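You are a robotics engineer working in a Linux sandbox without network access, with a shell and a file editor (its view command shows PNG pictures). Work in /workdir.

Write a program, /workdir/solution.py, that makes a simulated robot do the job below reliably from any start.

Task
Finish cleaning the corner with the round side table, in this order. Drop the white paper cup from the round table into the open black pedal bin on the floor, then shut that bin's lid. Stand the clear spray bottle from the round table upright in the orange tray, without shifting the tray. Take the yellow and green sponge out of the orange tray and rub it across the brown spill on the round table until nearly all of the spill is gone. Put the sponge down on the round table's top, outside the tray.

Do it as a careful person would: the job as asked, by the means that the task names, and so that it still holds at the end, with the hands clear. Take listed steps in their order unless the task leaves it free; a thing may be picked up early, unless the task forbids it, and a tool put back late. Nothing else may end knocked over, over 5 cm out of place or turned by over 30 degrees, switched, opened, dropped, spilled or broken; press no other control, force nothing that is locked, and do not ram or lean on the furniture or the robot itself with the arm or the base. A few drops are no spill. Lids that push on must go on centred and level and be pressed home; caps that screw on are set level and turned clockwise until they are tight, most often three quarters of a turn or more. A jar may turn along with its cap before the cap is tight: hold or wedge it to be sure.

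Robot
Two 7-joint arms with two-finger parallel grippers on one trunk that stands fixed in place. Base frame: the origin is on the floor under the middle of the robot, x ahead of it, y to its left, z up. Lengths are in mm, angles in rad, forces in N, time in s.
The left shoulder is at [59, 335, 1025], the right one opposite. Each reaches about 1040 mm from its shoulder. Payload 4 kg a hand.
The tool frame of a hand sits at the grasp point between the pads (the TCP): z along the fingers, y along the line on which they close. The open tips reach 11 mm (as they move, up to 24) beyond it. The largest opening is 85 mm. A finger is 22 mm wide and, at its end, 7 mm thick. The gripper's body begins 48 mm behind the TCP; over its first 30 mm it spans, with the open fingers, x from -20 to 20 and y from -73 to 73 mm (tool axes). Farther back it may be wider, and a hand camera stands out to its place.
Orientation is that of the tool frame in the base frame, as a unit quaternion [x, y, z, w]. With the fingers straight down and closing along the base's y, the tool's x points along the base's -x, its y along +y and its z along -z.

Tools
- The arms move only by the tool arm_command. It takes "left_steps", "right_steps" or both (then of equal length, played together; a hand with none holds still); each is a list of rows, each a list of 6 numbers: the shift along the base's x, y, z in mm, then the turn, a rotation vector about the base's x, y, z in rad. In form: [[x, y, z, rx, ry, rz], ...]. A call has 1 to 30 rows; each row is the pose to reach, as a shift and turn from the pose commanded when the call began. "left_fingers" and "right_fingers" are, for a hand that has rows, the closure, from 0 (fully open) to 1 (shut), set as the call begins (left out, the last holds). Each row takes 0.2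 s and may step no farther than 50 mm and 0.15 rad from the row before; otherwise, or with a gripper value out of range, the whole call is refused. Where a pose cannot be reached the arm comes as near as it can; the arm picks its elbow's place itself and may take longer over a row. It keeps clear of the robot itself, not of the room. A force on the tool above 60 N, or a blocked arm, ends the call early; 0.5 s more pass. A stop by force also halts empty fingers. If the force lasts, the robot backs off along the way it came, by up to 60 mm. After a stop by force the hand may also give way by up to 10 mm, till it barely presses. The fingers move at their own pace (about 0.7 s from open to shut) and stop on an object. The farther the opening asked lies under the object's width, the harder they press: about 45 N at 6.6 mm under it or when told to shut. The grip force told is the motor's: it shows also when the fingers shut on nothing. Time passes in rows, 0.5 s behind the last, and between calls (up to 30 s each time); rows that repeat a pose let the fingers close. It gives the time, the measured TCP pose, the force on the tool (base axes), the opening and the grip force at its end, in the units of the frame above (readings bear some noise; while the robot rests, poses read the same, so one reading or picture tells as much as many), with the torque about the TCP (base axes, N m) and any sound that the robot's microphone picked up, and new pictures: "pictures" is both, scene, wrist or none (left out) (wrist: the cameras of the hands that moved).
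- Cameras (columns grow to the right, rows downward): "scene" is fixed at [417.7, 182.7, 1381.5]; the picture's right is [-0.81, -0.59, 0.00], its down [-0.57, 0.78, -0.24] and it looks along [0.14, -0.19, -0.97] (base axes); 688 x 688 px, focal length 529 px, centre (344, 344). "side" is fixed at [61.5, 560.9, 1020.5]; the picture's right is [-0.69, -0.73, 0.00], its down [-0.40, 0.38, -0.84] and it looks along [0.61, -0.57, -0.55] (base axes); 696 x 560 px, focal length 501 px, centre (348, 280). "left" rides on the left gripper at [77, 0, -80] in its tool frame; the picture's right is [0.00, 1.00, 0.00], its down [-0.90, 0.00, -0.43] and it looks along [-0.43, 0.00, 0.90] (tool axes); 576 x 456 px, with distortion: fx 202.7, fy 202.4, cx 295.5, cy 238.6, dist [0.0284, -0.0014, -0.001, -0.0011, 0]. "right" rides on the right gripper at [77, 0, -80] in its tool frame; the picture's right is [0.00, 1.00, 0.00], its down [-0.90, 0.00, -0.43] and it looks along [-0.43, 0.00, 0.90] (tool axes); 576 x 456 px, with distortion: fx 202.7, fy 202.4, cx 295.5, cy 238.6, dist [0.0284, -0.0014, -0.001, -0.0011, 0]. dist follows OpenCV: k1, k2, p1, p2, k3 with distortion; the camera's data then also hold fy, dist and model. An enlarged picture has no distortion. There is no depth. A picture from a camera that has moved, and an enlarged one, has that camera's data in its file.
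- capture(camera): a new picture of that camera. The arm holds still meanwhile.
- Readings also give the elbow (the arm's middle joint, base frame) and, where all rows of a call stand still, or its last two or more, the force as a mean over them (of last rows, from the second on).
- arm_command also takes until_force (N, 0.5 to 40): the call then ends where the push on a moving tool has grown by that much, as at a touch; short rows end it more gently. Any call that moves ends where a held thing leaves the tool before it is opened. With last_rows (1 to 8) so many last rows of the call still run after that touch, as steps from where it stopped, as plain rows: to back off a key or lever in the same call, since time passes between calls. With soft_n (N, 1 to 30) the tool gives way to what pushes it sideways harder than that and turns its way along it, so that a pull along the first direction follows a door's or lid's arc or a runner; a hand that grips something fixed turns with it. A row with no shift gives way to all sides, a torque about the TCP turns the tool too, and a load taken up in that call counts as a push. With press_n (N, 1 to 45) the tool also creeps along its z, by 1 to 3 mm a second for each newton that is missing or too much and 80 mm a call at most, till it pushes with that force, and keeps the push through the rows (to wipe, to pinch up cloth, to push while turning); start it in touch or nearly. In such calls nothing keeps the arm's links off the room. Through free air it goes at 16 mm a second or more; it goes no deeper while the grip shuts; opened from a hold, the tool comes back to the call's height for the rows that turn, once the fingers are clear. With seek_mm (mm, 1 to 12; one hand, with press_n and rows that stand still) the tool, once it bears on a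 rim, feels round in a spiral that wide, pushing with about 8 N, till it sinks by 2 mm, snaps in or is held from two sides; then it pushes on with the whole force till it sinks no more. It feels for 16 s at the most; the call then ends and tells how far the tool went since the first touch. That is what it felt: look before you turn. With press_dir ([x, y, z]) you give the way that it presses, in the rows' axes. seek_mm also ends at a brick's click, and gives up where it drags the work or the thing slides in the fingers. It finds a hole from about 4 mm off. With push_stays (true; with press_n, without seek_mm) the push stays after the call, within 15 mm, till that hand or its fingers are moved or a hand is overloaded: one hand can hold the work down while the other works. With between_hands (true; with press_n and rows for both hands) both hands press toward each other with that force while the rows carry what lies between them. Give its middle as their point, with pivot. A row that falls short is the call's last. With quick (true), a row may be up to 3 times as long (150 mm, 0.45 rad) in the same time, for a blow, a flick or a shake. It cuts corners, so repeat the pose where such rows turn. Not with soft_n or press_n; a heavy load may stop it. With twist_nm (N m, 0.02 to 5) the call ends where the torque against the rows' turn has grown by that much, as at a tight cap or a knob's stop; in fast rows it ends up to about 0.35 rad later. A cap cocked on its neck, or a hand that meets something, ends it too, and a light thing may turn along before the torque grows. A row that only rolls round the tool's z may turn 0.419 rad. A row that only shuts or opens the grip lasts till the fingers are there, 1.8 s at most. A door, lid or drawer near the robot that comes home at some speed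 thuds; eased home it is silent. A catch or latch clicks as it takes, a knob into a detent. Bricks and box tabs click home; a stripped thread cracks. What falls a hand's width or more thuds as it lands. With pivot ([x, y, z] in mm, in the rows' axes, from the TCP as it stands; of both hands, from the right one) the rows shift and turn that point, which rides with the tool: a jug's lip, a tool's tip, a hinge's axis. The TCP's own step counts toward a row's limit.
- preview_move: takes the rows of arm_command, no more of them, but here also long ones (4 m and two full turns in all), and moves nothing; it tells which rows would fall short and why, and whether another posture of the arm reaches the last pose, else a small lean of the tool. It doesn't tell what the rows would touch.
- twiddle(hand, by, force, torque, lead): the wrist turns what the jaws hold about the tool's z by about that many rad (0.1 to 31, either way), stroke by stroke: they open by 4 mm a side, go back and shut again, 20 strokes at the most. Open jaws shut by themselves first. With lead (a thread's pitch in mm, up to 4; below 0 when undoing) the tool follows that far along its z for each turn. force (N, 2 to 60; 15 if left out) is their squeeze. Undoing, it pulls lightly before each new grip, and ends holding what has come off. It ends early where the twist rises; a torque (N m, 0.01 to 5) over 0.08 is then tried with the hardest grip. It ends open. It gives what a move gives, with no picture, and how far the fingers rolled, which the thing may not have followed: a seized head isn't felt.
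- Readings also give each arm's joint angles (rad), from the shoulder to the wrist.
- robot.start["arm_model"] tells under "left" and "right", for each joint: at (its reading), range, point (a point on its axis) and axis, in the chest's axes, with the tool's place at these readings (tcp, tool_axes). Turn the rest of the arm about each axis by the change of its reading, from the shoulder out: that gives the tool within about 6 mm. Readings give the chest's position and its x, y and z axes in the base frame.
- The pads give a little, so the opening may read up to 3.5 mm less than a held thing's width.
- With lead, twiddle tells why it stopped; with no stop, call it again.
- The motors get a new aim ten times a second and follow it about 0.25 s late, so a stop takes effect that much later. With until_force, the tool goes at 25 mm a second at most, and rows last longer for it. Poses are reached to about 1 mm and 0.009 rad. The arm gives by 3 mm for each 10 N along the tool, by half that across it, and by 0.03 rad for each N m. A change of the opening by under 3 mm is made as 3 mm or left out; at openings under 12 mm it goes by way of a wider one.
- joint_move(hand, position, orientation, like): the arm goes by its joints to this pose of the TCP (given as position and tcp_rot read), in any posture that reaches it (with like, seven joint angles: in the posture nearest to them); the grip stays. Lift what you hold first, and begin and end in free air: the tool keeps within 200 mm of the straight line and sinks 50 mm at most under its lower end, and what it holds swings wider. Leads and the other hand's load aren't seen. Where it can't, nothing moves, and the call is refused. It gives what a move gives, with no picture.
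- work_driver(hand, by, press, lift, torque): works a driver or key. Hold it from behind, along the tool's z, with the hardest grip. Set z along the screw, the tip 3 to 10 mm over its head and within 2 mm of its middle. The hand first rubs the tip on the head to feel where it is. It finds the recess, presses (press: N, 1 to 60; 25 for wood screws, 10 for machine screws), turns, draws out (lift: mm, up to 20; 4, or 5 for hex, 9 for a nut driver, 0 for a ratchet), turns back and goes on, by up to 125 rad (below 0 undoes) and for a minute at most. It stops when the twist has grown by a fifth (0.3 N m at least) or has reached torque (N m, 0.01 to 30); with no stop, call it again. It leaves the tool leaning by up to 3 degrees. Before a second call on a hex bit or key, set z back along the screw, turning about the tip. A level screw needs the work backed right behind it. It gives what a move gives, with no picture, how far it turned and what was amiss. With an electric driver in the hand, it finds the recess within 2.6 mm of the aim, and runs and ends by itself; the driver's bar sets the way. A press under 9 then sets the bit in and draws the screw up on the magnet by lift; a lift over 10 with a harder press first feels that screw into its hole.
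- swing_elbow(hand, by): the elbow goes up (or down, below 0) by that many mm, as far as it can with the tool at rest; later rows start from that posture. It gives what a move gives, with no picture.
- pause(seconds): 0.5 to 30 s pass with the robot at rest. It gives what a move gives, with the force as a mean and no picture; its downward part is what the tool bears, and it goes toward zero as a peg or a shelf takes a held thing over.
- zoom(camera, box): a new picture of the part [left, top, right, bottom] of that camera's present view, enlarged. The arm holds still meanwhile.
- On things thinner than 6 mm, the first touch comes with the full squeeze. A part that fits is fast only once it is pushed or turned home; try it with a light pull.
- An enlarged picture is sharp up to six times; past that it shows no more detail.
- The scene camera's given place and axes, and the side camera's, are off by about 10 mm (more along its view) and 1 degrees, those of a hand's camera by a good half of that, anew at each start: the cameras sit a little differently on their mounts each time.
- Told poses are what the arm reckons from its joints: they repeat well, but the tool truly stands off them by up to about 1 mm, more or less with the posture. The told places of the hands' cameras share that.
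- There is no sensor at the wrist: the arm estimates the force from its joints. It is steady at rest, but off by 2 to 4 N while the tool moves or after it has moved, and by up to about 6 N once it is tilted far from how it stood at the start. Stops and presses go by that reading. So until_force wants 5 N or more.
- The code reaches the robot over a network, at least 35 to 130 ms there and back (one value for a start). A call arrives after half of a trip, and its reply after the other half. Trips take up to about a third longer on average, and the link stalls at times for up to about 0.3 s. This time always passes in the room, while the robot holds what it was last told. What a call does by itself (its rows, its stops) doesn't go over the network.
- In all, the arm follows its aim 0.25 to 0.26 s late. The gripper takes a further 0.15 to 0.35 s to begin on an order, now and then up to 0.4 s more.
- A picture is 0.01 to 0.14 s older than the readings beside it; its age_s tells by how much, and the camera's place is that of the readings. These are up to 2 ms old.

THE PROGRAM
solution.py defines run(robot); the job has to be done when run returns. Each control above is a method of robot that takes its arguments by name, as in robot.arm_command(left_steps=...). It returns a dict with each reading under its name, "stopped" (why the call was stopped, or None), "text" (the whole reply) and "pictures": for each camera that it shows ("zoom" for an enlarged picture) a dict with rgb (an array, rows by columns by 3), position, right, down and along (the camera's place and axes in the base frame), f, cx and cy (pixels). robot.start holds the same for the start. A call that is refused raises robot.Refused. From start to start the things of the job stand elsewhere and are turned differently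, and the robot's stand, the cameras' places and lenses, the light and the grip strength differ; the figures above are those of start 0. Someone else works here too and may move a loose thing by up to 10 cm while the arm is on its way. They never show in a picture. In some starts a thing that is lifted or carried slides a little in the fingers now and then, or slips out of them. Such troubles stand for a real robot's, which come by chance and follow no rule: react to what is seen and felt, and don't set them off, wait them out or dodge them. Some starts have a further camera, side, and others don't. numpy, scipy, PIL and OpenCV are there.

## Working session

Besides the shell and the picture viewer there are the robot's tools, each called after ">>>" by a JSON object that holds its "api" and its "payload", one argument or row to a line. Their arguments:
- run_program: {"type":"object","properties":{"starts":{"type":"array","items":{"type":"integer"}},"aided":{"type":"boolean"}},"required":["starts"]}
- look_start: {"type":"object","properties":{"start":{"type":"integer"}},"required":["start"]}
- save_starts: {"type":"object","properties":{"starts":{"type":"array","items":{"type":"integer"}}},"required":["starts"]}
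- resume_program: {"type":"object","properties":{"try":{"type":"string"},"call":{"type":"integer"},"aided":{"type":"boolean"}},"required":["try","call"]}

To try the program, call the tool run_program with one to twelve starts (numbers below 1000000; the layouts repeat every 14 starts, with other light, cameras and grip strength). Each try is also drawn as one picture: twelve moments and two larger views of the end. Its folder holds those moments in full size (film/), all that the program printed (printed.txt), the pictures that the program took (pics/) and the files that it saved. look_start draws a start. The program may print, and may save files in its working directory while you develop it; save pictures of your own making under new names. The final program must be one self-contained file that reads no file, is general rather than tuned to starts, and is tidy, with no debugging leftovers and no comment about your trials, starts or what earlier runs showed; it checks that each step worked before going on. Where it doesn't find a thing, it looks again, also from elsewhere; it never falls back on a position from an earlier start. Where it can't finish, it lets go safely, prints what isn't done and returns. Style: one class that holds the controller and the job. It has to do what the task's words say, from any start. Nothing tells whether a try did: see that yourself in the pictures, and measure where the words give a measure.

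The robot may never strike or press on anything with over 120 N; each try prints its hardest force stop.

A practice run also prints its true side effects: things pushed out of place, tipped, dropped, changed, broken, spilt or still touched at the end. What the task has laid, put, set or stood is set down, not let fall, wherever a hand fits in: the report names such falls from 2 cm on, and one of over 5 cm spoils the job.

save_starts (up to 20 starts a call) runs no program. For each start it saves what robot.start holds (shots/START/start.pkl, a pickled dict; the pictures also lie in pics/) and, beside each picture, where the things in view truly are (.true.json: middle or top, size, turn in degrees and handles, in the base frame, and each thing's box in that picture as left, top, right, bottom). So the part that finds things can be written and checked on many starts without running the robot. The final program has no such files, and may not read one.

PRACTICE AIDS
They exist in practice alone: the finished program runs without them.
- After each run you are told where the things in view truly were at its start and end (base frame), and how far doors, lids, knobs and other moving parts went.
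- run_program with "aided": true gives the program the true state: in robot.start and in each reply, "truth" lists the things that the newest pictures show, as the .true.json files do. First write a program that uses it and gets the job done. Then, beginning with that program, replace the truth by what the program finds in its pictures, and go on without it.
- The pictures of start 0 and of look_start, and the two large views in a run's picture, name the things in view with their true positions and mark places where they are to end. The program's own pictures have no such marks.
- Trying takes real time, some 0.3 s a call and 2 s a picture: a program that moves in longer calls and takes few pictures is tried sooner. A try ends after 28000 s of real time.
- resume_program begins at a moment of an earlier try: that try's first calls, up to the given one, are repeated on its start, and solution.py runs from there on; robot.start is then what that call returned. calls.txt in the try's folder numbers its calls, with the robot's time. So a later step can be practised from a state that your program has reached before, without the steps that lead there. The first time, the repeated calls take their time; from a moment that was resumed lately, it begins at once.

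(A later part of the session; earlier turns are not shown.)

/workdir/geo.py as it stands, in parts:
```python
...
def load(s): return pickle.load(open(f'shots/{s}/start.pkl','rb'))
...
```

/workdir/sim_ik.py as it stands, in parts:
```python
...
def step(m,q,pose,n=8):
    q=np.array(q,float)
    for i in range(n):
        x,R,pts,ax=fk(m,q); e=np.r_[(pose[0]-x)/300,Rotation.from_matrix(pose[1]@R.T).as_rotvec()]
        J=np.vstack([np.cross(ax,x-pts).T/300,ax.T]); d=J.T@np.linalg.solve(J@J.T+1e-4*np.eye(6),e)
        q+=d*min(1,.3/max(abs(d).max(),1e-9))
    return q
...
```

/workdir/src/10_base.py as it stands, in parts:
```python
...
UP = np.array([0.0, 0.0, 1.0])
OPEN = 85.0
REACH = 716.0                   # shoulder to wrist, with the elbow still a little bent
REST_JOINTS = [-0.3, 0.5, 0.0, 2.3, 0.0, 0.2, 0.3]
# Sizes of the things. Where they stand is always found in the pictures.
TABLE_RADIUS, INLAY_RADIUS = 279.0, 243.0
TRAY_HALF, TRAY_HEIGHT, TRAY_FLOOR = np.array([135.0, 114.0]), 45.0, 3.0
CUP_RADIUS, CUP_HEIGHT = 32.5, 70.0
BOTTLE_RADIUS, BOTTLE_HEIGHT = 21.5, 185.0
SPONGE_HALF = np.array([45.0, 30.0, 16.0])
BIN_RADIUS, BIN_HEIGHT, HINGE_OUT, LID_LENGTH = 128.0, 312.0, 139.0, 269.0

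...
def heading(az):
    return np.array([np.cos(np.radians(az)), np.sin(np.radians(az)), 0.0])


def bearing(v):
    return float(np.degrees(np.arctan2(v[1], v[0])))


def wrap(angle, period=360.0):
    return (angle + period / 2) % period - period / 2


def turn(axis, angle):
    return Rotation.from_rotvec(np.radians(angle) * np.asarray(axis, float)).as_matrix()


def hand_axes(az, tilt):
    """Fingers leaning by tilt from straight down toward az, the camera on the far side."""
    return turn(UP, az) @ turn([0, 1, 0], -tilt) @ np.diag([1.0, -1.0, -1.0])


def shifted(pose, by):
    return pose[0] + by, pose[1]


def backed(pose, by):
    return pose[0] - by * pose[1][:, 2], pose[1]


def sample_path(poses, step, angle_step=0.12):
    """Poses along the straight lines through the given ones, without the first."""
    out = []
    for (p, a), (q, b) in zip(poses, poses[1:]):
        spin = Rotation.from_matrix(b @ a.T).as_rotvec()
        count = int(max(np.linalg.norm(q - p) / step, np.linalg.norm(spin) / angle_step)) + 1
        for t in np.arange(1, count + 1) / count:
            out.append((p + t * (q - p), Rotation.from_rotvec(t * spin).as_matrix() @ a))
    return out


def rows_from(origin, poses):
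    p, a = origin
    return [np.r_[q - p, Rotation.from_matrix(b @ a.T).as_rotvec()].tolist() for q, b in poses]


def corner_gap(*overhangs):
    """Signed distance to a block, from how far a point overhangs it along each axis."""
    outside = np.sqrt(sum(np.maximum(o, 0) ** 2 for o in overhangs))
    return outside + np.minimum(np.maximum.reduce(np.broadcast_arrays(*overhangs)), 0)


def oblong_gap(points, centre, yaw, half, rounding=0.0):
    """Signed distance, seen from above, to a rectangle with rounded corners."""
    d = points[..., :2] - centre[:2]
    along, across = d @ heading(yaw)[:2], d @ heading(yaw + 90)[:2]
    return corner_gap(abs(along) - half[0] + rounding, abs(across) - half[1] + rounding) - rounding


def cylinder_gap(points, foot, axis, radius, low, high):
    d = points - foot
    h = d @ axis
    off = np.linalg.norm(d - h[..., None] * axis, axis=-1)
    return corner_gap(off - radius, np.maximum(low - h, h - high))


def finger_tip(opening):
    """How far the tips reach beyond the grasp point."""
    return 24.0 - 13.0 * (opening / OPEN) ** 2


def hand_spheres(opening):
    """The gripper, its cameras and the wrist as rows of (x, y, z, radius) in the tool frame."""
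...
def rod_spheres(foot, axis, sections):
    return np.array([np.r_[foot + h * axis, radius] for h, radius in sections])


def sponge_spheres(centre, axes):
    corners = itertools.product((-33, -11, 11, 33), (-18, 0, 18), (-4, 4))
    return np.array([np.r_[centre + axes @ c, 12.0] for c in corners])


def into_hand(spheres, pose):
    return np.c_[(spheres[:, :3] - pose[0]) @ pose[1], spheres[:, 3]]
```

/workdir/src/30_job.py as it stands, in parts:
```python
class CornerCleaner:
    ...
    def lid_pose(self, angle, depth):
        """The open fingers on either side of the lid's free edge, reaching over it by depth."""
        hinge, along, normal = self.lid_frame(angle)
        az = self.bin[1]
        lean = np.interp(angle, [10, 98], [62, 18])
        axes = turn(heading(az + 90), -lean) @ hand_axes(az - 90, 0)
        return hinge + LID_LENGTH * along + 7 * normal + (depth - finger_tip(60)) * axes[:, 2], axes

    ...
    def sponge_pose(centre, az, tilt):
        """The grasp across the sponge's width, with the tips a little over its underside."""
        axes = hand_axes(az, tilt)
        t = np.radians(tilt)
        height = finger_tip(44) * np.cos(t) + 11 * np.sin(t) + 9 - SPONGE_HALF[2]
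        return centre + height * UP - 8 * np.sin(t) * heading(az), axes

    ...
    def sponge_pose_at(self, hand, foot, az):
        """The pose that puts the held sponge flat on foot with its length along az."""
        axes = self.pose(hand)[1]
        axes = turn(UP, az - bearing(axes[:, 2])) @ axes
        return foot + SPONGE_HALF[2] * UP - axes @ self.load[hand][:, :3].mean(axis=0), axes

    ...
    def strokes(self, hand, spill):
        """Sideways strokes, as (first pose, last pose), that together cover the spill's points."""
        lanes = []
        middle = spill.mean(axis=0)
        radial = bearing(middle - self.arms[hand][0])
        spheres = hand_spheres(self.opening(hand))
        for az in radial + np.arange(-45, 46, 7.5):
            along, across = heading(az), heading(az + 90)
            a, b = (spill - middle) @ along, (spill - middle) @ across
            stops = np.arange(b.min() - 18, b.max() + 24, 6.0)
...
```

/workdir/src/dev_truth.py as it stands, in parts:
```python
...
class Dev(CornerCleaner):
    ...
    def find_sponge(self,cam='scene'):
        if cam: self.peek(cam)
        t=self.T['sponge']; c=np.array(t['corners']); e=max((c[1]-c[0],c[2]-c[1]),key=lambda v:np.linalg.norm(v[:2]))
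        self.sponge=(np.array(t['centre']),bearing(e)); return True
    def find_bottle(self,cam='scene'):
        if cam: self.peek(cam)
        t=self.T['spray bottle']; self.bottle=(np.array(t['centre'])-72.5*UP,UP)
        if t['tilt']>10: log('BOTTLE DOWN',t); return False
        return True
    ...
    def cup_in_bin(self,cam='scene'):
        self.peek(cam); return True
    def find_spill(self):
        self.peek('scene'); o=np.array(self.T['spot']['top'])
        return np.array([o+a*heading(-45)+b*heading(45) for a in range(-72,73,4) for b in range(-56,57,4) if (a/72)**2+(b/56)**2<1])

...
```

```bash
cd /workdir
mkdir -p old && cp -r src old/src1 && rm src/30_job.py && sed -i 's/^REACH = .*/REACH = (258.0, 716.0)          # shoulder to wrist, short of the ends of the elbow joint/; s/^REST_JOINTS = .*/REST_JOINTS = [-0.5, 0.5, -0.3, 2.2, 0.2, 0.4, 0.0]/' src/10_base.py
cat > src/30_arm.py <<'E'


class CornerCleaner:
    """Drives the two arms, keeps track of what stands where, and does the job."""

    def __init__(self, robot):
        self.robot = robot
        self.state = robot.start
        self.table = None       # middle of its top
        self.desk = None        # (a point on its front edge, direction away from us)
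        self.bin = None         # (middle of its mouth, direction of the hinge, lid angle)
        self.tray = None        # (middle of its foot, yaw)
        self.cup = None         # (middle of its foot, axis)
        self.bottle = None      # (middle of its foot, axis)
        self.sponge = None      # (middle, yaw)
        self.spill = None       # points of the table's top that it covered at first
        self.mounts = {}        # camera: the shift and turn that put its told pose right
        self.load = {"left": None, "right": None}       # spheres in the tool frame
        self.taken_at = {}
        self.arms = {}
        for hand, model in robot.start["arm_model"].items():
            joints = np.array(model["point"]) + robot.start["chest position"]
            tcp = np.array(model["tcp"]) + robot.start["chest position"]
            links = np.diff([joints[1], joints[3], joints[5], tcp], axis=0)
            self.arms[hand] = (joints[1], *np.linalg.norm(links, axis=1))

    # ------------------------------------------------------------ arm control

    def pose(self, hand):
        return (np.array(self.state[hand + "_position"]),
                Rotation.from_quat(self.state[hand + "_tcp_rot"]).as_matrix())

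    def opening(self, hand):
        return self.state[hand + "_grip_width"]

    def radial(self, hand, point):
        """The direction from the shoulder to a point."""
        return bearing(point - self.arms[hand][0])

    def command(self, hand, rows, **options):
        self.state = self.robot.arm_command(**{hand + "_steps": rows}, **options)
        return self.state["stopped"] is None

    def follow(self, hand, poses, step=35.0, **options):
        """Go through the poses in straight lines; False if the arm stopped or fell short."""
        samples = sample_path([self.pose(hand)] + list(poses), step)
        for first in range(0, len(samples), 30):
            if not self.command(hand, rows_from(self.pose(hand), samples[first:first + 30]), **options):
                return False
        return np.linalg.norm(self.pose(hand)[0] - samples[-1][0]) < 12

    def grip(self, hand, opening):
        if abs(self.opening(hand) - opening) > 2:
            self.command(hand, [[0.0] * 6], **{hand + "_fingers": float(1 - opening / OPEN)})

    def previews(self, hand, poses):
        rows = rows_from(self.pose(hand), sample_path([self.pose(hand)] + list(poses), 150.0, 0.4))
        return "fall short" not in self.robot.preview_move(**{hand + "_steps": rows[:30]})["text"]

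    @staticmethod
    def rest_pose(hand):
        return np.array([370.0, 400.0 if hand == "left" else -400.0, 840.0]), hand_axes(0, 0)

    def take_rest_posture(self, hand):
        position, axes = self.rest_pose(hand)
        self.state = self.robot.joint_move(hand=hand, position=position.tolist(), like=REST_JOINTS,
                                           orientation=Rotation.from_matrix(axes).as_quat().tolist())

    def wake(self, hand):
        """Draw the hand back from wherever it starts and bring its camera to the far side."""
        position, axes = self.pose(hand)
        rest = self.rest_pose(hand)[0]
        self.follow(hand, [(np.r_[position[:2], max(position[2], rest[2])], axes), (rest, axes)])
        self.take_rest_posture(hand)
        self.grip(hand, OPEN)

    def rest(self, hand):
        """Park the hand out of the overhead camera's way and undo the drift of its joints."""
        rest = self.rest_pose(hand)
        if np.linalg.norm(self.pose(hand)[0] - rest[0]) > 15:
            self.travel(hand, rest) or self.travel(hand, (rest[0], self.pose(hand)[1]))
        drift = np.abs(np.array(self.state[hand + "_joint angles"]) - REST_JOINTS).max()
        if drift > 0.7 and self.pose(hand)[0][2] > rest[0][2] - 20:
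            self.take_rest_posture(hand)

    # ------------------------------------------------------------ room to move

    def lid_frame(self, angle):
        return lid_frame(*self.bin[:2], angle)

    def obstacles(self, points):
        """Signed distance from the points to each thing that is known and not in a hand."""
        gaps = {}
        if self.table is not None:
            gaps["table"] = cylinder_gap(points, self.table, UP, TABLE_RADIUS, -80, 0)
        if self.tray is not None:
            height = points[..., 2] - self.tray[0][2]
            inset = -oblong_gap(points, *self.tray, TRAY_HALF, 20)
            wall = np.clip(23 - 0.22 * height, 13, 23)
            gaps["tray"] = corner_gap(np.maximum(-inset, inset - wall), height - TRAY_HEIGHT)
        if self.desk is not None:
            edge, away = self.desk
            depth, above = (points - edge) @ away, points[..., 2] - edge[2]
            beside_table = TABLE_RADIUS + 15 - np.linalg.norm((points - self.table)[..., :2], axis=-1)
            gaps["desk"] = np.minimum.reduce([corner_gap(-depth, np.maximum(above, -35 - above)),
                                              corner_gap(20 - depth, np.maximum(above, -110 - above)),
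                                              corner_gap(20 - depth, above, beside_table),
                                              corner_gap(160 - depth, above)])
        if self.bin is not None:
            mouth, az, angle = self.bin
            hinge, along, normal = self.lid_frame(angle)
            gaps["bin"] = cylinder_gap(points, mouth, UP, BIN_RADIUS, -BIN_HEIGHT, 5)
            gaps["lid"] = cylinder_gap(points, hinge + HINGE_OUT * along, normal, BIN_RADIUS + 2, 0, 28)
            gaps["behind the bin"] = 115 - (points - hinge) @ heading(az)
        if self.cup is not None:
            gaps["cup"] = cylinder_gap(points, *self.cup, CUP_RADIUS, 0, CUP_HEIGHT)
        if self.bottle is not None:
            gaps["bottle"] = cylinder_gap(points, *self.bottle, BOTTLE_RADIUS, 0, 125)
            gaps["trigger"] = cylinder_gap(points, *self.bottle, 36, 121, BOTTLE_HEIGHT)
        if self.sponge is not None:
            gaps["sponge"] = corner_gap(oblong_gap(points, *self.sponge, SPONGE_HALF, 8),
                                        points[..., 2] - self.sponge[0][2] - SPONGE_HALF[2])
        return gaps

    def strain(self, hand, positions, axes):
        """0 where the arm reaches with ease, elbow up; 1 and more at the ends of its joints."""
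        shoulder, upper, fore, tool = self.arms[hand]
        wrist = positions - tool * axes[..., 2]
        span = np.linalg.norm(wrist - shoulder, axis=-1, keepdims=True)
        line = (wrist - shoulder) / span
        lift = UP - line * line[..., 2:]
        lift /= np.linalg.norm(lift, axis=-1, keepdims=True)
        part = (span ** 2 + upper ** 2 - fore ** 2) / (2 * span)
        elbow = shoulder + part * line + np.sqrt(np.maximum(upper ** 2 - part ** 2, 0)) * lift
        bend = np.arccos(np.clip(((wrist - elbow) * axes[..., 2]).sum(-1) / fore, -1, 1))
        span = span[..., 0]
        worst = np.maximum.reduce([(REACH[0] - span) / 20, (span - REACH[1]) / 12, (bend - 2.0) / 0.25])
        return np.maximum(worst + 1, 0) ** 2

    def clearances(self, poses, spheres):
        """For each obstacle, the gap to the spheres of the tool frame at each pose."""
        positions, axes = stacked(poses)
        points = positions[:, None] + spheres[:, :3] @ axes.transpose(0, 2, 1)
        return {name: (gap - spheres[:, 3]).min(axis=1) for name, gap in self.obstacles(points).items()}

    def crowding(self, hand, poses, spheres, wanted=None, usual=25.0):
        """A cost for each pose: 0 with the wanted room all round, inf if it touches or is out of reach."""
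        strain = self.strain(hand, *stacked(poses))
        cost = np.where(strain < 1.5, 0.3 * strain, np.inf)
        for name, gap in self.clearances(poses, spheres).items():
            room = (wanted or {}).get(name, usual)
            if room is not None:
                cost += np.where(gap < 2.0, np.inf, (np.maximum(room - gap, 0) / room) ** 2)
        return cost

    def ways(self, hand, start, goal):
        """Straight and roundabout ways between two poses, short and easy ones first."""
        ways = [[goal]]
        for rise, draw in itertools.product((0, 20, 45, 70, 100, 140, 200), (0, -60, 50, 110, 180)):
            first, last = (p + rise * UP - draw * heading(self.radial(hand, p)) for p, _ in (start, goal))
            level = max(first[2], last[2])
            routes = [(first, goal[0]), (start[0], last), (first, last),
                      (np.r_[first[:2], level], np.r_[last[:2], level])]
            turns = [(start[1], goal[1]), (start[1], start[1]), (goal[1], goal[1])]
            ways += [[(p, a), (q, b), goal] for (p, q), (a, b) in itertools.product(routes, turns)]

        def effort(way):
            positions, axes = stacked([start] + sample_path([start] + way, 40.0, 0.15))
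            wrists = positions - 150 * axes[..., 2]
            length = np.linalg.norm(np.diff([positions, wrists], axis=1), axis=-1).sum() / 2
            return length + 150 * self.strain(hand, positions, axes).max()

        return sorted(ways, key=effort)

    def travel(self, hand, goal, step=35.0):
        """Go to a pose by the shortest way that keeps hand and load off the room."""
        start = self.pose(hand)
        spheres = hand_spheres(self.opening(hand))
        if self.load[hand] is not None:
            spheres = np.vstack([spheres, self.load[hand]])
        ends = self.clearances([start, goal], spheres)

        def shortfall(way):
            samples = sample_path([start] + way, 15.0, 0.08)
            from_start, from_goal = (np.linalg.norm(stacked(samples)[0] - p, axis=1) for p, _ in (start, goal))
            worst = 0.0
            for name, gap in self.clearances(samples, spheres).items():
                room = np.minimum(ends[name][0] + 0.15 * from_start, ends[name][1] + 0.15 * from_goal)
                worst = max(worst, np.max((np.minimum(room, 22.0) - gap) / np.maximum(np.minimum(room, 22.0), 8)))
            return worst

        ways = self.ways(hand, start, goal)
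        for least, most in ((-1.0, 0.25), (0.25, 0.7)):
            clear = (way for way in ways if least < shortfall(way) <= most)
            for way in itertools.islice(clear, 12):
                if self.previews(hand, way):
                    return self.follow(hand, way, step)
        return False

    # ------------------------------------------------------------ picking up and setting down

    def holds(self, hand):
        return self.state[hand + "_grasp_force"] > 0.9 and self.opening(hand) > 20

    def still_holds(self, hand):
        """A thing that slides in the fingers eases the grip for a moment, so feel twice."""
        if not self.holds(hand):
            self.state = self.robot.pause(seconds=1.0)
        if not self.holds(hand):
            self.load[hand] = None
        return self.load[hand] is not None

    def best_grasp(self, hand, grasps, costs, wanted, retreat):
        """The (cost, grasp) that leaves most room on the way in, or (inf, None)."""
        spheres = hand_spheres(OPEN)
        total = np.array(costs, float) + self.crowding(hand, grasps, spheres, wanted)
        for distance in (25, 55, 90, 130):
            total += self.crowding(hand, [retreat(g, distance) for g in grasps], spheres, wanted) / 3
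        best = int(np.argmin(total))
        return total[best], grasps[best] if np.isfinite(total[best]) else None

    def close_in(self, hand, find, plan, retreat):
        """Bring the open hand round a thing, looking again at each stage and starting over if it moved."""
        stages = (130, 70, 35, 0)
        self.grip(hand, OPEN)
        reached = 0
        for _ in range(12):
            grasp = plan(hand)[1]
            if grasp is None:
                break
            if reached:
                off, turned = pose_gap(self.pose(hand), retreat(grasp, stages[reached - 1]))
                if off > (25, 18, 12, 8)[reached - 1] or turned > 20:
                    self.back_off(hand, retreat, 70 - stages[reached - 1])
                    reached = 0
            if reached == len(stages):
                return True
            aim = retreat(grasp, stages[reached])
            arrived = self.follow(hand, [aim], 14.0, until_force=12) if reached else self.travel(hand, aim)
            reached += 1
            if not (arrived and find(hand)):
                break
        if reached:
            self.back_off(hand, retreat, 90 - stages[reached - 1])
        return False

    def back_off(self, hand, retreat, distance):
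        if distance > 0:
            self.follow(hand, [retreat(self.pose(hand), distance)], 20.0)

    def pick_up(self, hand, openings, spheres):
        """Shut the fingers on a thing in steps, lifting a little after each."""
        self.taken_at[hand] = self.pose(hand)
        self.load[hand] = into_hand(spheres, self.pose(hand))
        for opening in openings:
            self.grip(hand, opening)
            self.follow(hand, [shifted(self.pose(hand), 12 / len(openings) * UP)], 8.0)
        return self.still_holds(hand)

    def carry(self, hand, goal):
        for _ in range(4):
            arrived = self.travel(hand, goal, 22.0)
            if not self.still_holds(hand):
                return False
            if arrived:
                return True
        return False

    def lower(self, hand, depth, force=5.0):
        """Go down until hand or load bears on something; False if it met nothing."""
        bottom = shifted(self.pose(hand), -depth * UP)
        for _ in range(3):
            if self.follow(hand, [bottom], 8.0, until_force=force):
                return False
            if "force" in (self.state["stopped"] or ""):
                break
        return True

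    def let_go(self, hand, retreat):
        self.grip(hand, OPEN)
        self.load[hand] = None
        self.back_off(hand, retreat, 90)

    def withdraw(self, hand, retreat):
        """Put back what the hand may still hold, open it and park it."""
        if self.load[hand] is not None and self.carry(hand, shifted(self.taken_at[hand], 12 * UP)):
            self.lower(hand, 20)
        if self.opening(hand) < OPEN - 5:
            self.let_go(hand, retreat)
        self.rest(hand)
E
cat > src/40_job.py <<'E'

    # ------------------------------------------------------------ the cup

    def cup_grasp(self, hand):
        foot, axis = self.cup
        radial = self.radial(hand, foot)
        if axis[2] > 0.5:
            point, headings = foot + (CUP_HEIGHT - 20) * axis, round(radial, -1) + np.arange(-70, 71, 10)
        else:
            point, headings = foot + 48 * axis + 4 * UP, [radial + wrap(bearing(axis) - radial, 180)]
        options = list(itertools.product(headings, range(5, 66, 5)))
        grasps = [(point, hand_axes(az, tilt)) for az, tilt in options]
        costs = [((az - radial) / 120) ** 2 + ((tilt - 32) / 80) ** 2 for az, tilt in options]
        return self.best_grasp(hand, grasps, costs, {"cup": 7, "table": 12}, backed)

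    def drop_pose(self, hand):
        mouth = self.bin[0]
        held = np.degrees(np.arccos(-self.taken_at[hand][1][2, 2]))
        options = list(itertools.product((-20, 0, 20), range(15, 66, 5), (85, 110, 140)))
        poses = [(mouth + height * UP, hand_axes(self.radial(hand, mouth) + az, tilt)) for az, tilt, height in options]
        costs = [(az / 60) ** 2 + ((tilt - held) / 20) ** 2 + height / 100 for az, tilt, height in options]
        return poses[int(np.argmin(costs + self.crowding(hand, poses, hand_spheres(55))))]

    def bring_over_bin(self, hand):
        for _ in range(3):
            if not self.carry(hand, self.drop_pose(hand)):
                return False
            self.find_bin(hand)
            if np.linalg.norm((self.pose(hand)[0] - self.bin[0])[:2]) < 25:
                return True
        return False

    def bin_the_cup(self):
        if self.seek(self.find_cup):
            hand = min(self.arms, key=lambda h: self.cup_grasp(h)[0] + 0.5 * (h == "left"))
            if self.close_in(hand, self.find_cup, self.cup_grasp, backed):
                spheres, self.cup = rod_spheres(*self.cup, [(22, 24), (42, 31)]), None
                if self.pick_up(hand, [54], spheres) and self.bring_over_bin(hand):
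                    self.let_go(hand, backed)
                    seen = self.cup_in_bin(hand)
                    self.rest(hand)
                    return seen or not self.seek(self.find_cup)
            self.withdraw(hand, backed)
            return False
        return self.look_into_bin()

    # ------------------------------------------------------------ the lid

    def lid_pose(self, angle, depth):
        """The open fingers on either side of the lid's free edge, reaching over it by depth."""
        hinge, along, normal = self.lid_frame(angle)
        az = self.bin[1]
        lean = np.interp(angle, [10, 98], [62, 18])
        axes = turn(heading(az + 90), -lean) @ hand_axes(az - 90, 0)
        return hinge + LID_LENGTH * along + 7 * normal + (depth - finger_tip(60)) * axes[:, 2], axes

    def ease_lid_down(self, hand):
        self.grip(hand, 60)
        for _ in range(3):
            aim = self.lid_pose(self.bin[2], -50)
            if not (self.travel(hand, aim) and self.find_bin(hand)):
                return
            if pose_gap(aim, self.lid_pose(self.bin[2], -50))[0] < 25:
                break
        angle = self.bin[2]
        if not self.follow(hand, [self.lid_pose(angle, -25), self.lid_pose(angle, 32)], 12.0, until_force=10):
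            self.back_off(hand, backed, 60)
        elif self.follow(hand, [self.lid_pose(a, 32) for a in np.arange(angle, 11, -4.0)], 25.0):
            self.follow(hand, [self.lid_pose(12, -25)], 6.0)
            self.bin = (*self.bin[:2], 0.0)
        else:
            self.back_off(hand, backed, 60)

    def press_lid_home(self, hand):
        """Feel with the shut fingers whether the lid lies on the bin, and press it if it doesn't."""
        hinge, along, _ = self.lid_frame(0)
        above = (hinge + 200 * along + (70 + finger_tip(0)) * UP, hand_axes(self.radial(hand, hinge), 10))
        self.grip(hand, 0)
        if not self.travel(hand, above):
            return False
        for force in (6, 15, 30):
            touched = self.lower(hand, self.pose(hand)[0][2] - finger_tip(0) - hinge[2] - 15, force)
            height = self.pose(hand)[0][2] - finger_tip(0) - hinge[2]
            if not touched or height < LID_THICKNESS + 5:
                break
        self.follow(hand, [above], 20.0)
        return touched and height < LID_THICKNESS + 5

    def shut_the_lid(self):
        hand = "left"
        self.find_bin()
        if self.bin[2] > 30:
            self.ease_lid_down(hand)
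        shut = self.bin[2] <= 30 and self.press_lid_home(hand)
        self.rest(hand)
        self.grip(hand, OPEN)
        self.find_bin()
        return shut

    # ------------------------------------------------------------ the bottle

    @staticmethod
    def level_retreat(pose, distance):
        """Back from an upright thing, rising and steepening so that the wrist stays off the trunk."""
        az = bearing(pose[1][:, 2])
        return pose[0] + distance * (0.35 * UP - heading(az)), turn(heading(az + 90), 0.14 * distance) @ pose[1]

    def bottle_grasp(self, hand):
        foot, axis = self.bottle
        radial = self.radial(hand, foot)
        options = list(itertools.product(round(radial, -1) + np.arange(-60, 61, 10), (64, 68, 72)))
        grasps = [backed((foot + 82 * axis, hand_axes(az, tilt)), 5) for az, tilt in options]
        costs = [((az - radial - 10) / 100) ** 2 + ((tilt - 67) / 10) ** 2 for az, tilt in options]
        return self.best_grasp(hand, grasps, costs, {"bottle": 14, "trigger": 10, "table": 12}, self.level_retreat)

    def bottle_place(self, hand, foot_in_hand):
        """The pose that stands the held bottle in the tray, clear of its walls and far from the sponge."""
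        centre, yaw = self.tray
        axes = self.taken_at[hand][1]
        poses, costs = [], []
        for a, b in itertools.product(range(-72, 73, 12), range(-48, 49, 12)):
            foot = centre + a * heading(yaw) + b * heading(yaw + 90) + TRAY_FLOOR * UP
            from_sponge = np.inf if self.sponge is None else np.linalg.norm((foot - self.sponge[0])[:2])
            for az in range(-45, 46, 15):
                turned = turn(UP, self.radial(hand, foot) + az - bearing(axes[:, 2])) @ axes
                poses.append((foot - turned @ foot_in_hand, turned))
                costs.append((az / 120) ** 2 + (max(160 - from_sponge, 0) / 50) ** 2)
        total = costs + self.crowding(hand, poses, self.load[hand], {"table": None})
        for distance in (0, 40, 90):
            leaving = [self.level_retreat(pose, distance) for pose in poses]
            total += self.crowding(hand, leaving, hand_spheres(OPEN), {"table": None, "tray": 15}) / 2
        return poses[int(np.argmin(total))] if np.isfinite(total.min()) else None

    def bottle_in_tray(self):
        return self.bottle is not None and self.bottle[1][2] > 0.9 and self.in_tray(self.bottle[0])

    def bring_into_tray(self, hand, foot_in_hand):
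        for _ in range(3):
            place, tray = self.bottle_place(hand, foot_in_hand), self.tray
            if place is None or not self.carry(hand, shifted(place, 25 * UP)):
                return False
            self.find_tray(hand)
            if np.linalg.norm(self.tray[0] - tray[0]) < 10:
                return self.lower(hand, 40) and self.still_holds(hand)
        return False

    def stand_the_bottle(self):
        hand = "right"
        if not self.seek(self.find_bottle):
            return False
        if not self.bottle_in_tray() and self.close_in(hand, self.find_bottle, self.bottle_grasp, self.level_retreat):
            position, axes = self.pose(hand)
            foot_in_hand = (self.bottle[0] - position) @ axes
            sections = [(h, BOTTLE_RADIUS) for h in (21, 45, 70, 100)] + [(135, 30), (160, 32)]
            spheres, self.bottle = rod_spheres(*self.bottle, sections), None
            if self.pick_up(hand, [36], spheres) and self.bring_into_tray(hand, foot_in_hand):
                position, axes = self.pose(hand)
                self.bottle = (position + axes @ foot_in_hand, UP)
                self.let_go(hand, self.level_retreat)
                stands = self.find_bottle(hand) and self.bottle_in_tray()
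                self.rest(hand)
                return stands
        self.withdraw(hand, self.level_retreat)
        return self.bottle_in_tray()

    # ------------------------------------------------------------ the sponge

    @staticmethod
    def steep_retreat(pose, distance):
        return shifted(pose, distance * (0.6 * UP - 0.45 * pose[1][:, 2]))

    @staticmethod
    def sponge_pose(centre, az, tilt):
        """The grasp across the sponge's width, with the tips a little over its underside."""
        t = np.radians(tilt)
        height = finger_tip(44) * np.cos(t) + 11 * np.sin(t) + 10 - SPONGE_HALF[2]
        return centre + height * UP - 8 * np.sin(t) * heading(az), hand_axes(az, tilt)

    def sponge_grasp(self, hand, sponge=None):
        centre, yaw = self.sponge if sponge is None else sponge
        off = wrap(yaw - self.radial(hand, centre), 180)
        tilts = range(10, 51, 5)
        grasps = [self.sponge_pose(centre, self.radial(hand, centre) + off, tilt) for tilt in tilts]
        costs = [((tilt - 30) / 40) ** 2 + (off / 120) ** 2 for tilt in tilts]
        return self.best_grasp(hand, grasps, costs, {"sponge": None, "table": 8, "tray": 10}, self.steep_retreat)

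    def take_sponge(self, hand):
        if not self.close_in(hand, self.find_sponge, self.sponge_grasp, self.steep_retreat):
            return False
        spheres, self.sponge = sponge_spheres(*self.sponge), None
        return self.pick_up(hand, [53, 42], spheres)

    def sponge_pose_at(self, hand, foot, az):
        """The pose that puts the held sponge flat on foot with its length along az."""
        axes = self.taken_at[hand][1]
        axes = turn(UP, az - bearing(axes[:, 2])) @ axes
        return foot + SPONGE_HALF[2] * UP - axes @ self.load[hand][:, :3].mean(axis=0), axes

    def set_sponge_down(self, hand, near, in_tray):
        """Lay the held sponge close to a point, where the right hand can take it, and see it lie."""
        options = []
        for dx, dy, az in itertools.product(range(-90, 91, 15), range(-90, 91, 15), range(-40, 41, 10)):
            foot = np.array([near[0] + dx, near[1] + dy, self.table[2] + TRAY_FLOOR * in_tray])
            if self.in_tray(foot) == in_tray and np.linalg.norm(foot - self.table) < TABLE_RADIUS - 60:
                options.append((foot, az))
        poses = [self.sponge_pose_at(hand, *option) for option in options]
        costs = np.array([(np.linalg.norm((foot - near)[:2]) / 200) ** 2 for foot, _ in options])
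        costs += self.crowding(hand, poses, self.load[hand], {"table": None, "tray": 15})
        costs += self.crowding(hand, poses, hand_spheres(OPEN), {"table": None, "tray": 10})
        for k in np.flatnonzero(costs < costs.min() + 1):
            costs[k] += min(self.sponge_grasp("right", (options[k][0] + SPONGE_HALF[2] * UP, options[k][1]))[0], 5) - 5
        if np.isinf(costs.min()) or not self.carry(hand, shifted(poses[int(np.argmin(costs))], 12 * UP)):
            return False
        self.lower(hand, 18)
        self.let_go(hand, self.steep_retreat)
        return self.find_sponge(hand)

    def fetch_sponge(self):
        """Get the sponge into the right hand; the left one first turns it if it lies crosswise."""
        if self.load["right"] is not None:
            return True
        self.withdraw("right", self.steep_retreat)
        if not self.seek(self.find_sponge):
            return False
        if self.sponge_grasp("right")[0] > max(0.8, self.sponge_grasp("left")[0]):
            centre = self.sponge[0]
            turned = self.take_sponge("left") and self.set_sponge_down("left", centre, self.in_tray(centre))
            self.withdraw("left", self.steep_retreat)
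            if not turned:
                return False
        return self.take_sponge("right")

    def strokes(self, hand, spill):
        """Sideways strokes, as (first pose, last pose), that together cover the spill's points."""
        lanes = []
        middle = spill.mean(axis=0)
        radial = self.radial(hand, middle)
        spheres = hand_spheres(self.opening(hand))
        for az in radial + np.arange(-45, 46, 7.5):
            along, across = heading(az), heading(az + 90)
            a, b = (spill - middle) @ along, (spill - middle) @ across
            stops = np.arange(b.min() - 24, b.max() + 30, 6.0)
            origin = self.sponge_pose_at(hand, middle, az)
            for offset in np.arange(a.min() - 24, a.max() + 30, 6.0):
                shifts = offset * along + stops[:, None] * across
                poses = [shifted(origin, shift) for shift in shifts]
                free = np.linalg.norm((middle + shifts - self.table)[:, :2], axis=1) < TABLE_RADIUS - 30
                free &= self.strain(hand, origin[0] + shifts, origin[1]) < 1
                for body, room in ((self.load[hand], 8), (spheres, 14)):
                    for name, gap in self.clearances(poses, body).items():
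                        free &= (gap > room) | (name == "table")
                free = np.flatnonzero(free)
                run = max(np.split(free, np.flatnonzero(np.diff(free) > 1) + 1), key=len)
                if len(run) > 3:
                    covered = (abs(a - offset) < 34) & (b > stops[run[0]] - 18) & (b < stops[run[-1]] + 18)
                    worth = covered * (1 - abs(a - offset) / 300 - abs(az - radial) / 400)
                    lanes.append((worth, b, stops[run], [poses[k] for k in run]))
        strokes, left = [], np.ones(len(spill), bool)
        while lanes and len(strokes) < 4:
            worth, b, stops, poses = max(lanes, key=lambda lane: lane[0] @ left)
            gained = left & (worth > 0)
            if gained.sum() <= 0.01 * len(spill):
                break
            first, last = (int(np.argmin(abs(stops - end))) for end in (b[gained].min() - 24, b[gained].max() + 24))
            strokes.append((poses[first], poses[last]))
            left &= ~gained
        return strokes

    def rub(self, hand, first, last):
        """Press the sponge on the table and draw it along a stroke and back."""
        if not self.carry(hand, shifted(first, 12 * UP)):
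            return False
        self.lower(hand, 18)
        start = self.pose(hand)
        rows = rows_from(start, sample_path([start, shifted(start, last[0] - first[0]), start], 15.0))
        self.command(hand, rows[:30], press_n=8, press_dir=[0, 0, -1])
        self.follow(hand, [shifted(self.pose(hand), 16 * UP)], 12.0)
        return self.still_holds(hand)

    def wipe_the_spill(self):
        hand = "right"
        remains = self.find_spill()
        if not self.fetch_sponge():
            return False
        for _ in range(3):
            if not all(self.rub(hand, *stroke) for stroke in self.strokes(hand, remains)):
                return False
            middle = self.spill.mean(axis=0)
            az = self.radial(hand, middle)
            if not self.carry(hand, (middle - 130 * heading(az) + 130 * UP, hand_axes(az, 30))):
                return False
            remains = self.find_spill(hand)
            if len(remains) < 0.02 * len(self.spill):
                return True
        return len(remains) < 0.06 * len(self.spill)

    def put_the_sponge_down(self):
        hand = "right"
        if self.load[hand] is None and not (self.seek(self.find_sponge) and self.sponge_on_table()):
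            self.fetch_sponge()
        if self.load[hand] is not None:
            self.set_sponge_down(hand, self.spill.mean(axis=0), False)
        self.withdraw(hand, self.steep_retreat)
        return self.seek(self.find_sponge) and self.sponge_on_table()

    def sponge_on_table(self):
        centre = self.sponge[0]
        return (oblong_gap(centre, *self.tray, TRAY_HALF) > 25
                and np.linalg.norm(centre - self.table) < TABLE_RADIUS - 20)

    def in_tray(self, point):
        return bool(oblong_gap(point, *self.tray, TRAY_HALF) < -15)

    # ------------------------------------------------------------ the whole job

    def succeeds(self, step):
        """Try a step a few times; a call that the robot refuses only ends that try."""
        for _ in range(5):
            try:
                if step():
                    return True
            except self.robot.Refused as refusal:
                print("Refused:", refusal)
        return False

    def work(self):
        steps = [(self.survey, "finding the table, the tray and the bin"),
                 (self.bin_the_cup, "dropping the cup into the bin"),
                 (self.shut_the_lid, "shutting the bin's lid"),
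                 (self.stand_the_bottle, "standing the bottle in the tray"),
                 (self.wipe_the_spill, "wiping up the spill"),
                 (self.put_the_sponge_down, "putting the sponge down on the table")]
        for hand in self.arms:
            self.wake(hand)
        while steps and self.succeeds(steps[0][0]):
            steps.pop(0)
        for hand in self.arms:
            self.withdraw(hand, self.steep_retreat)
        print("Not done: " + "; ".join(name for _, name in steps) if steps else "The corner is clean.")
E
cat > src/50_run.py <<'E'


def run(robot):
    CornerCleaner(robot).work()
E
python3 - <<'E'
p='/workdir/src/10_base.py'; s=open(p).read()
s=s.replace('''def sample_path(''','''def stacked(poses):
    return np.array([p for p, _ in poses]), np.array([a for _, a in poses])


def pose_gap(first, second):
    """The distance and the angle between two poses."""
    angle = Rotation.from_matrix(first[1] @ second[1].T).magnitude()
    return np.linalg.norm(first[0] - second[0]), np.degrees(angle)


def sample_path(''')
s=s.replace('''        for t in np.arange(1, count + 1) / count:
            out.append((p + t * (q - p), Rotation.from_rotvec(t * spin).as_matrix() @ a))
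''','''        t = np.arange(1, count + 1)[:, None] / count
        out += zip(p + t * (q - p), Rotation.from_rotvec(t * spin).as_matrix() @ a)
''')
s=s.replace('''def sponge_spheres(centre, axes):
    corners = itertools.product((-33, -11, 11, 33), (-18, 0, 18), (-4, 4))
    return np.array([np.r_[centre + axes @ c, 12.0] for c in corners])
''','''def sponge_spheres(centre, yaw):
    corners = itertools.product((-33, -11, 11, 33), (-18, 0, 18), (-4, 4))
    return np.array([np.r_[centre + turn(UP, yaw) @ c, 12.0] for c in corners])
''')
s=s.replace('''def finger_tip(''','''def lid_frame(mouth, az, angle):
    """The bin's hinge, the direction from it along the lid, and the lid's outward normal."""
    out, a = heading(az), np.radians(angle)
    return mouth + HINGE_OUT * out, np.sin(a) * UP - np.cos(a) * out, np.cos(a) * UP + np.sin(a) * out


def finger_tip(''')
s=s.replace("BIN_RADIUS, BIN_HEIGHT, HINGE_OUT, LID_LENGTH = 128.0, 312.0, 139.0, 269.0","BIN_RADIUS, BIN_HEIGHT, HINGE_OUT = 128.0, 312.0, 139.0\nLID_LENGTH, LID_THICKNESS = 269.0, 35.0")
s=s.replace("TABLE_RADIUS, INLAY_RADIUS = 279.0, 243.0","TABLE_HEIGHT, TABLE_RADIUS, INLAY_RADIUS, DESK_HEIGHT = 521.0, 279.0, 243.0, 760.0")
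open(p,'w').write(s)
E
grep -h "left the tool\|held thing" runs/009_*/dev.txt | cut -c1-330 | head -5; grep -h "lower" runs/009_start2/calls.txt | head -2; sed -n 1,12p runs/009_start2/calls.txt | cut -c1-200
```

```text
r 39.1 2 bin_the_cup [618 -61 577] [ 0.2  1.3 -0.5  1.7 -0.7 -0.5  1. ] F [2.5, 1.3, -0.7] w 55.2 2.9 ['stopped in row 1 (right hand): the held thing left the tool; the commanded pose is now the measured one']
r 49.7 25 travel/travel [535 223 397] [ 0.8  1.8 -0.   0.8 -2.3 -0.   2.3] F [0.3, 1.7, -0.3] w 55.2 2.4 ['stopped in row 25 (right hand): the held thing left the tool; the commanded pose is now the measured one']
1 2.4 s arm_command
2 10.3 s joint_move
3 13.1 s arm_command
4 22.6 s joint_move
5 22.6 s capture
6 22.8 s preview_move
7 25.9 s arm_command
8 25.9 s capture
9 26.1 s preview_move
10 26.1 s preview_move
11 26.1 s preview_move
12 26.2 s preview_move
```

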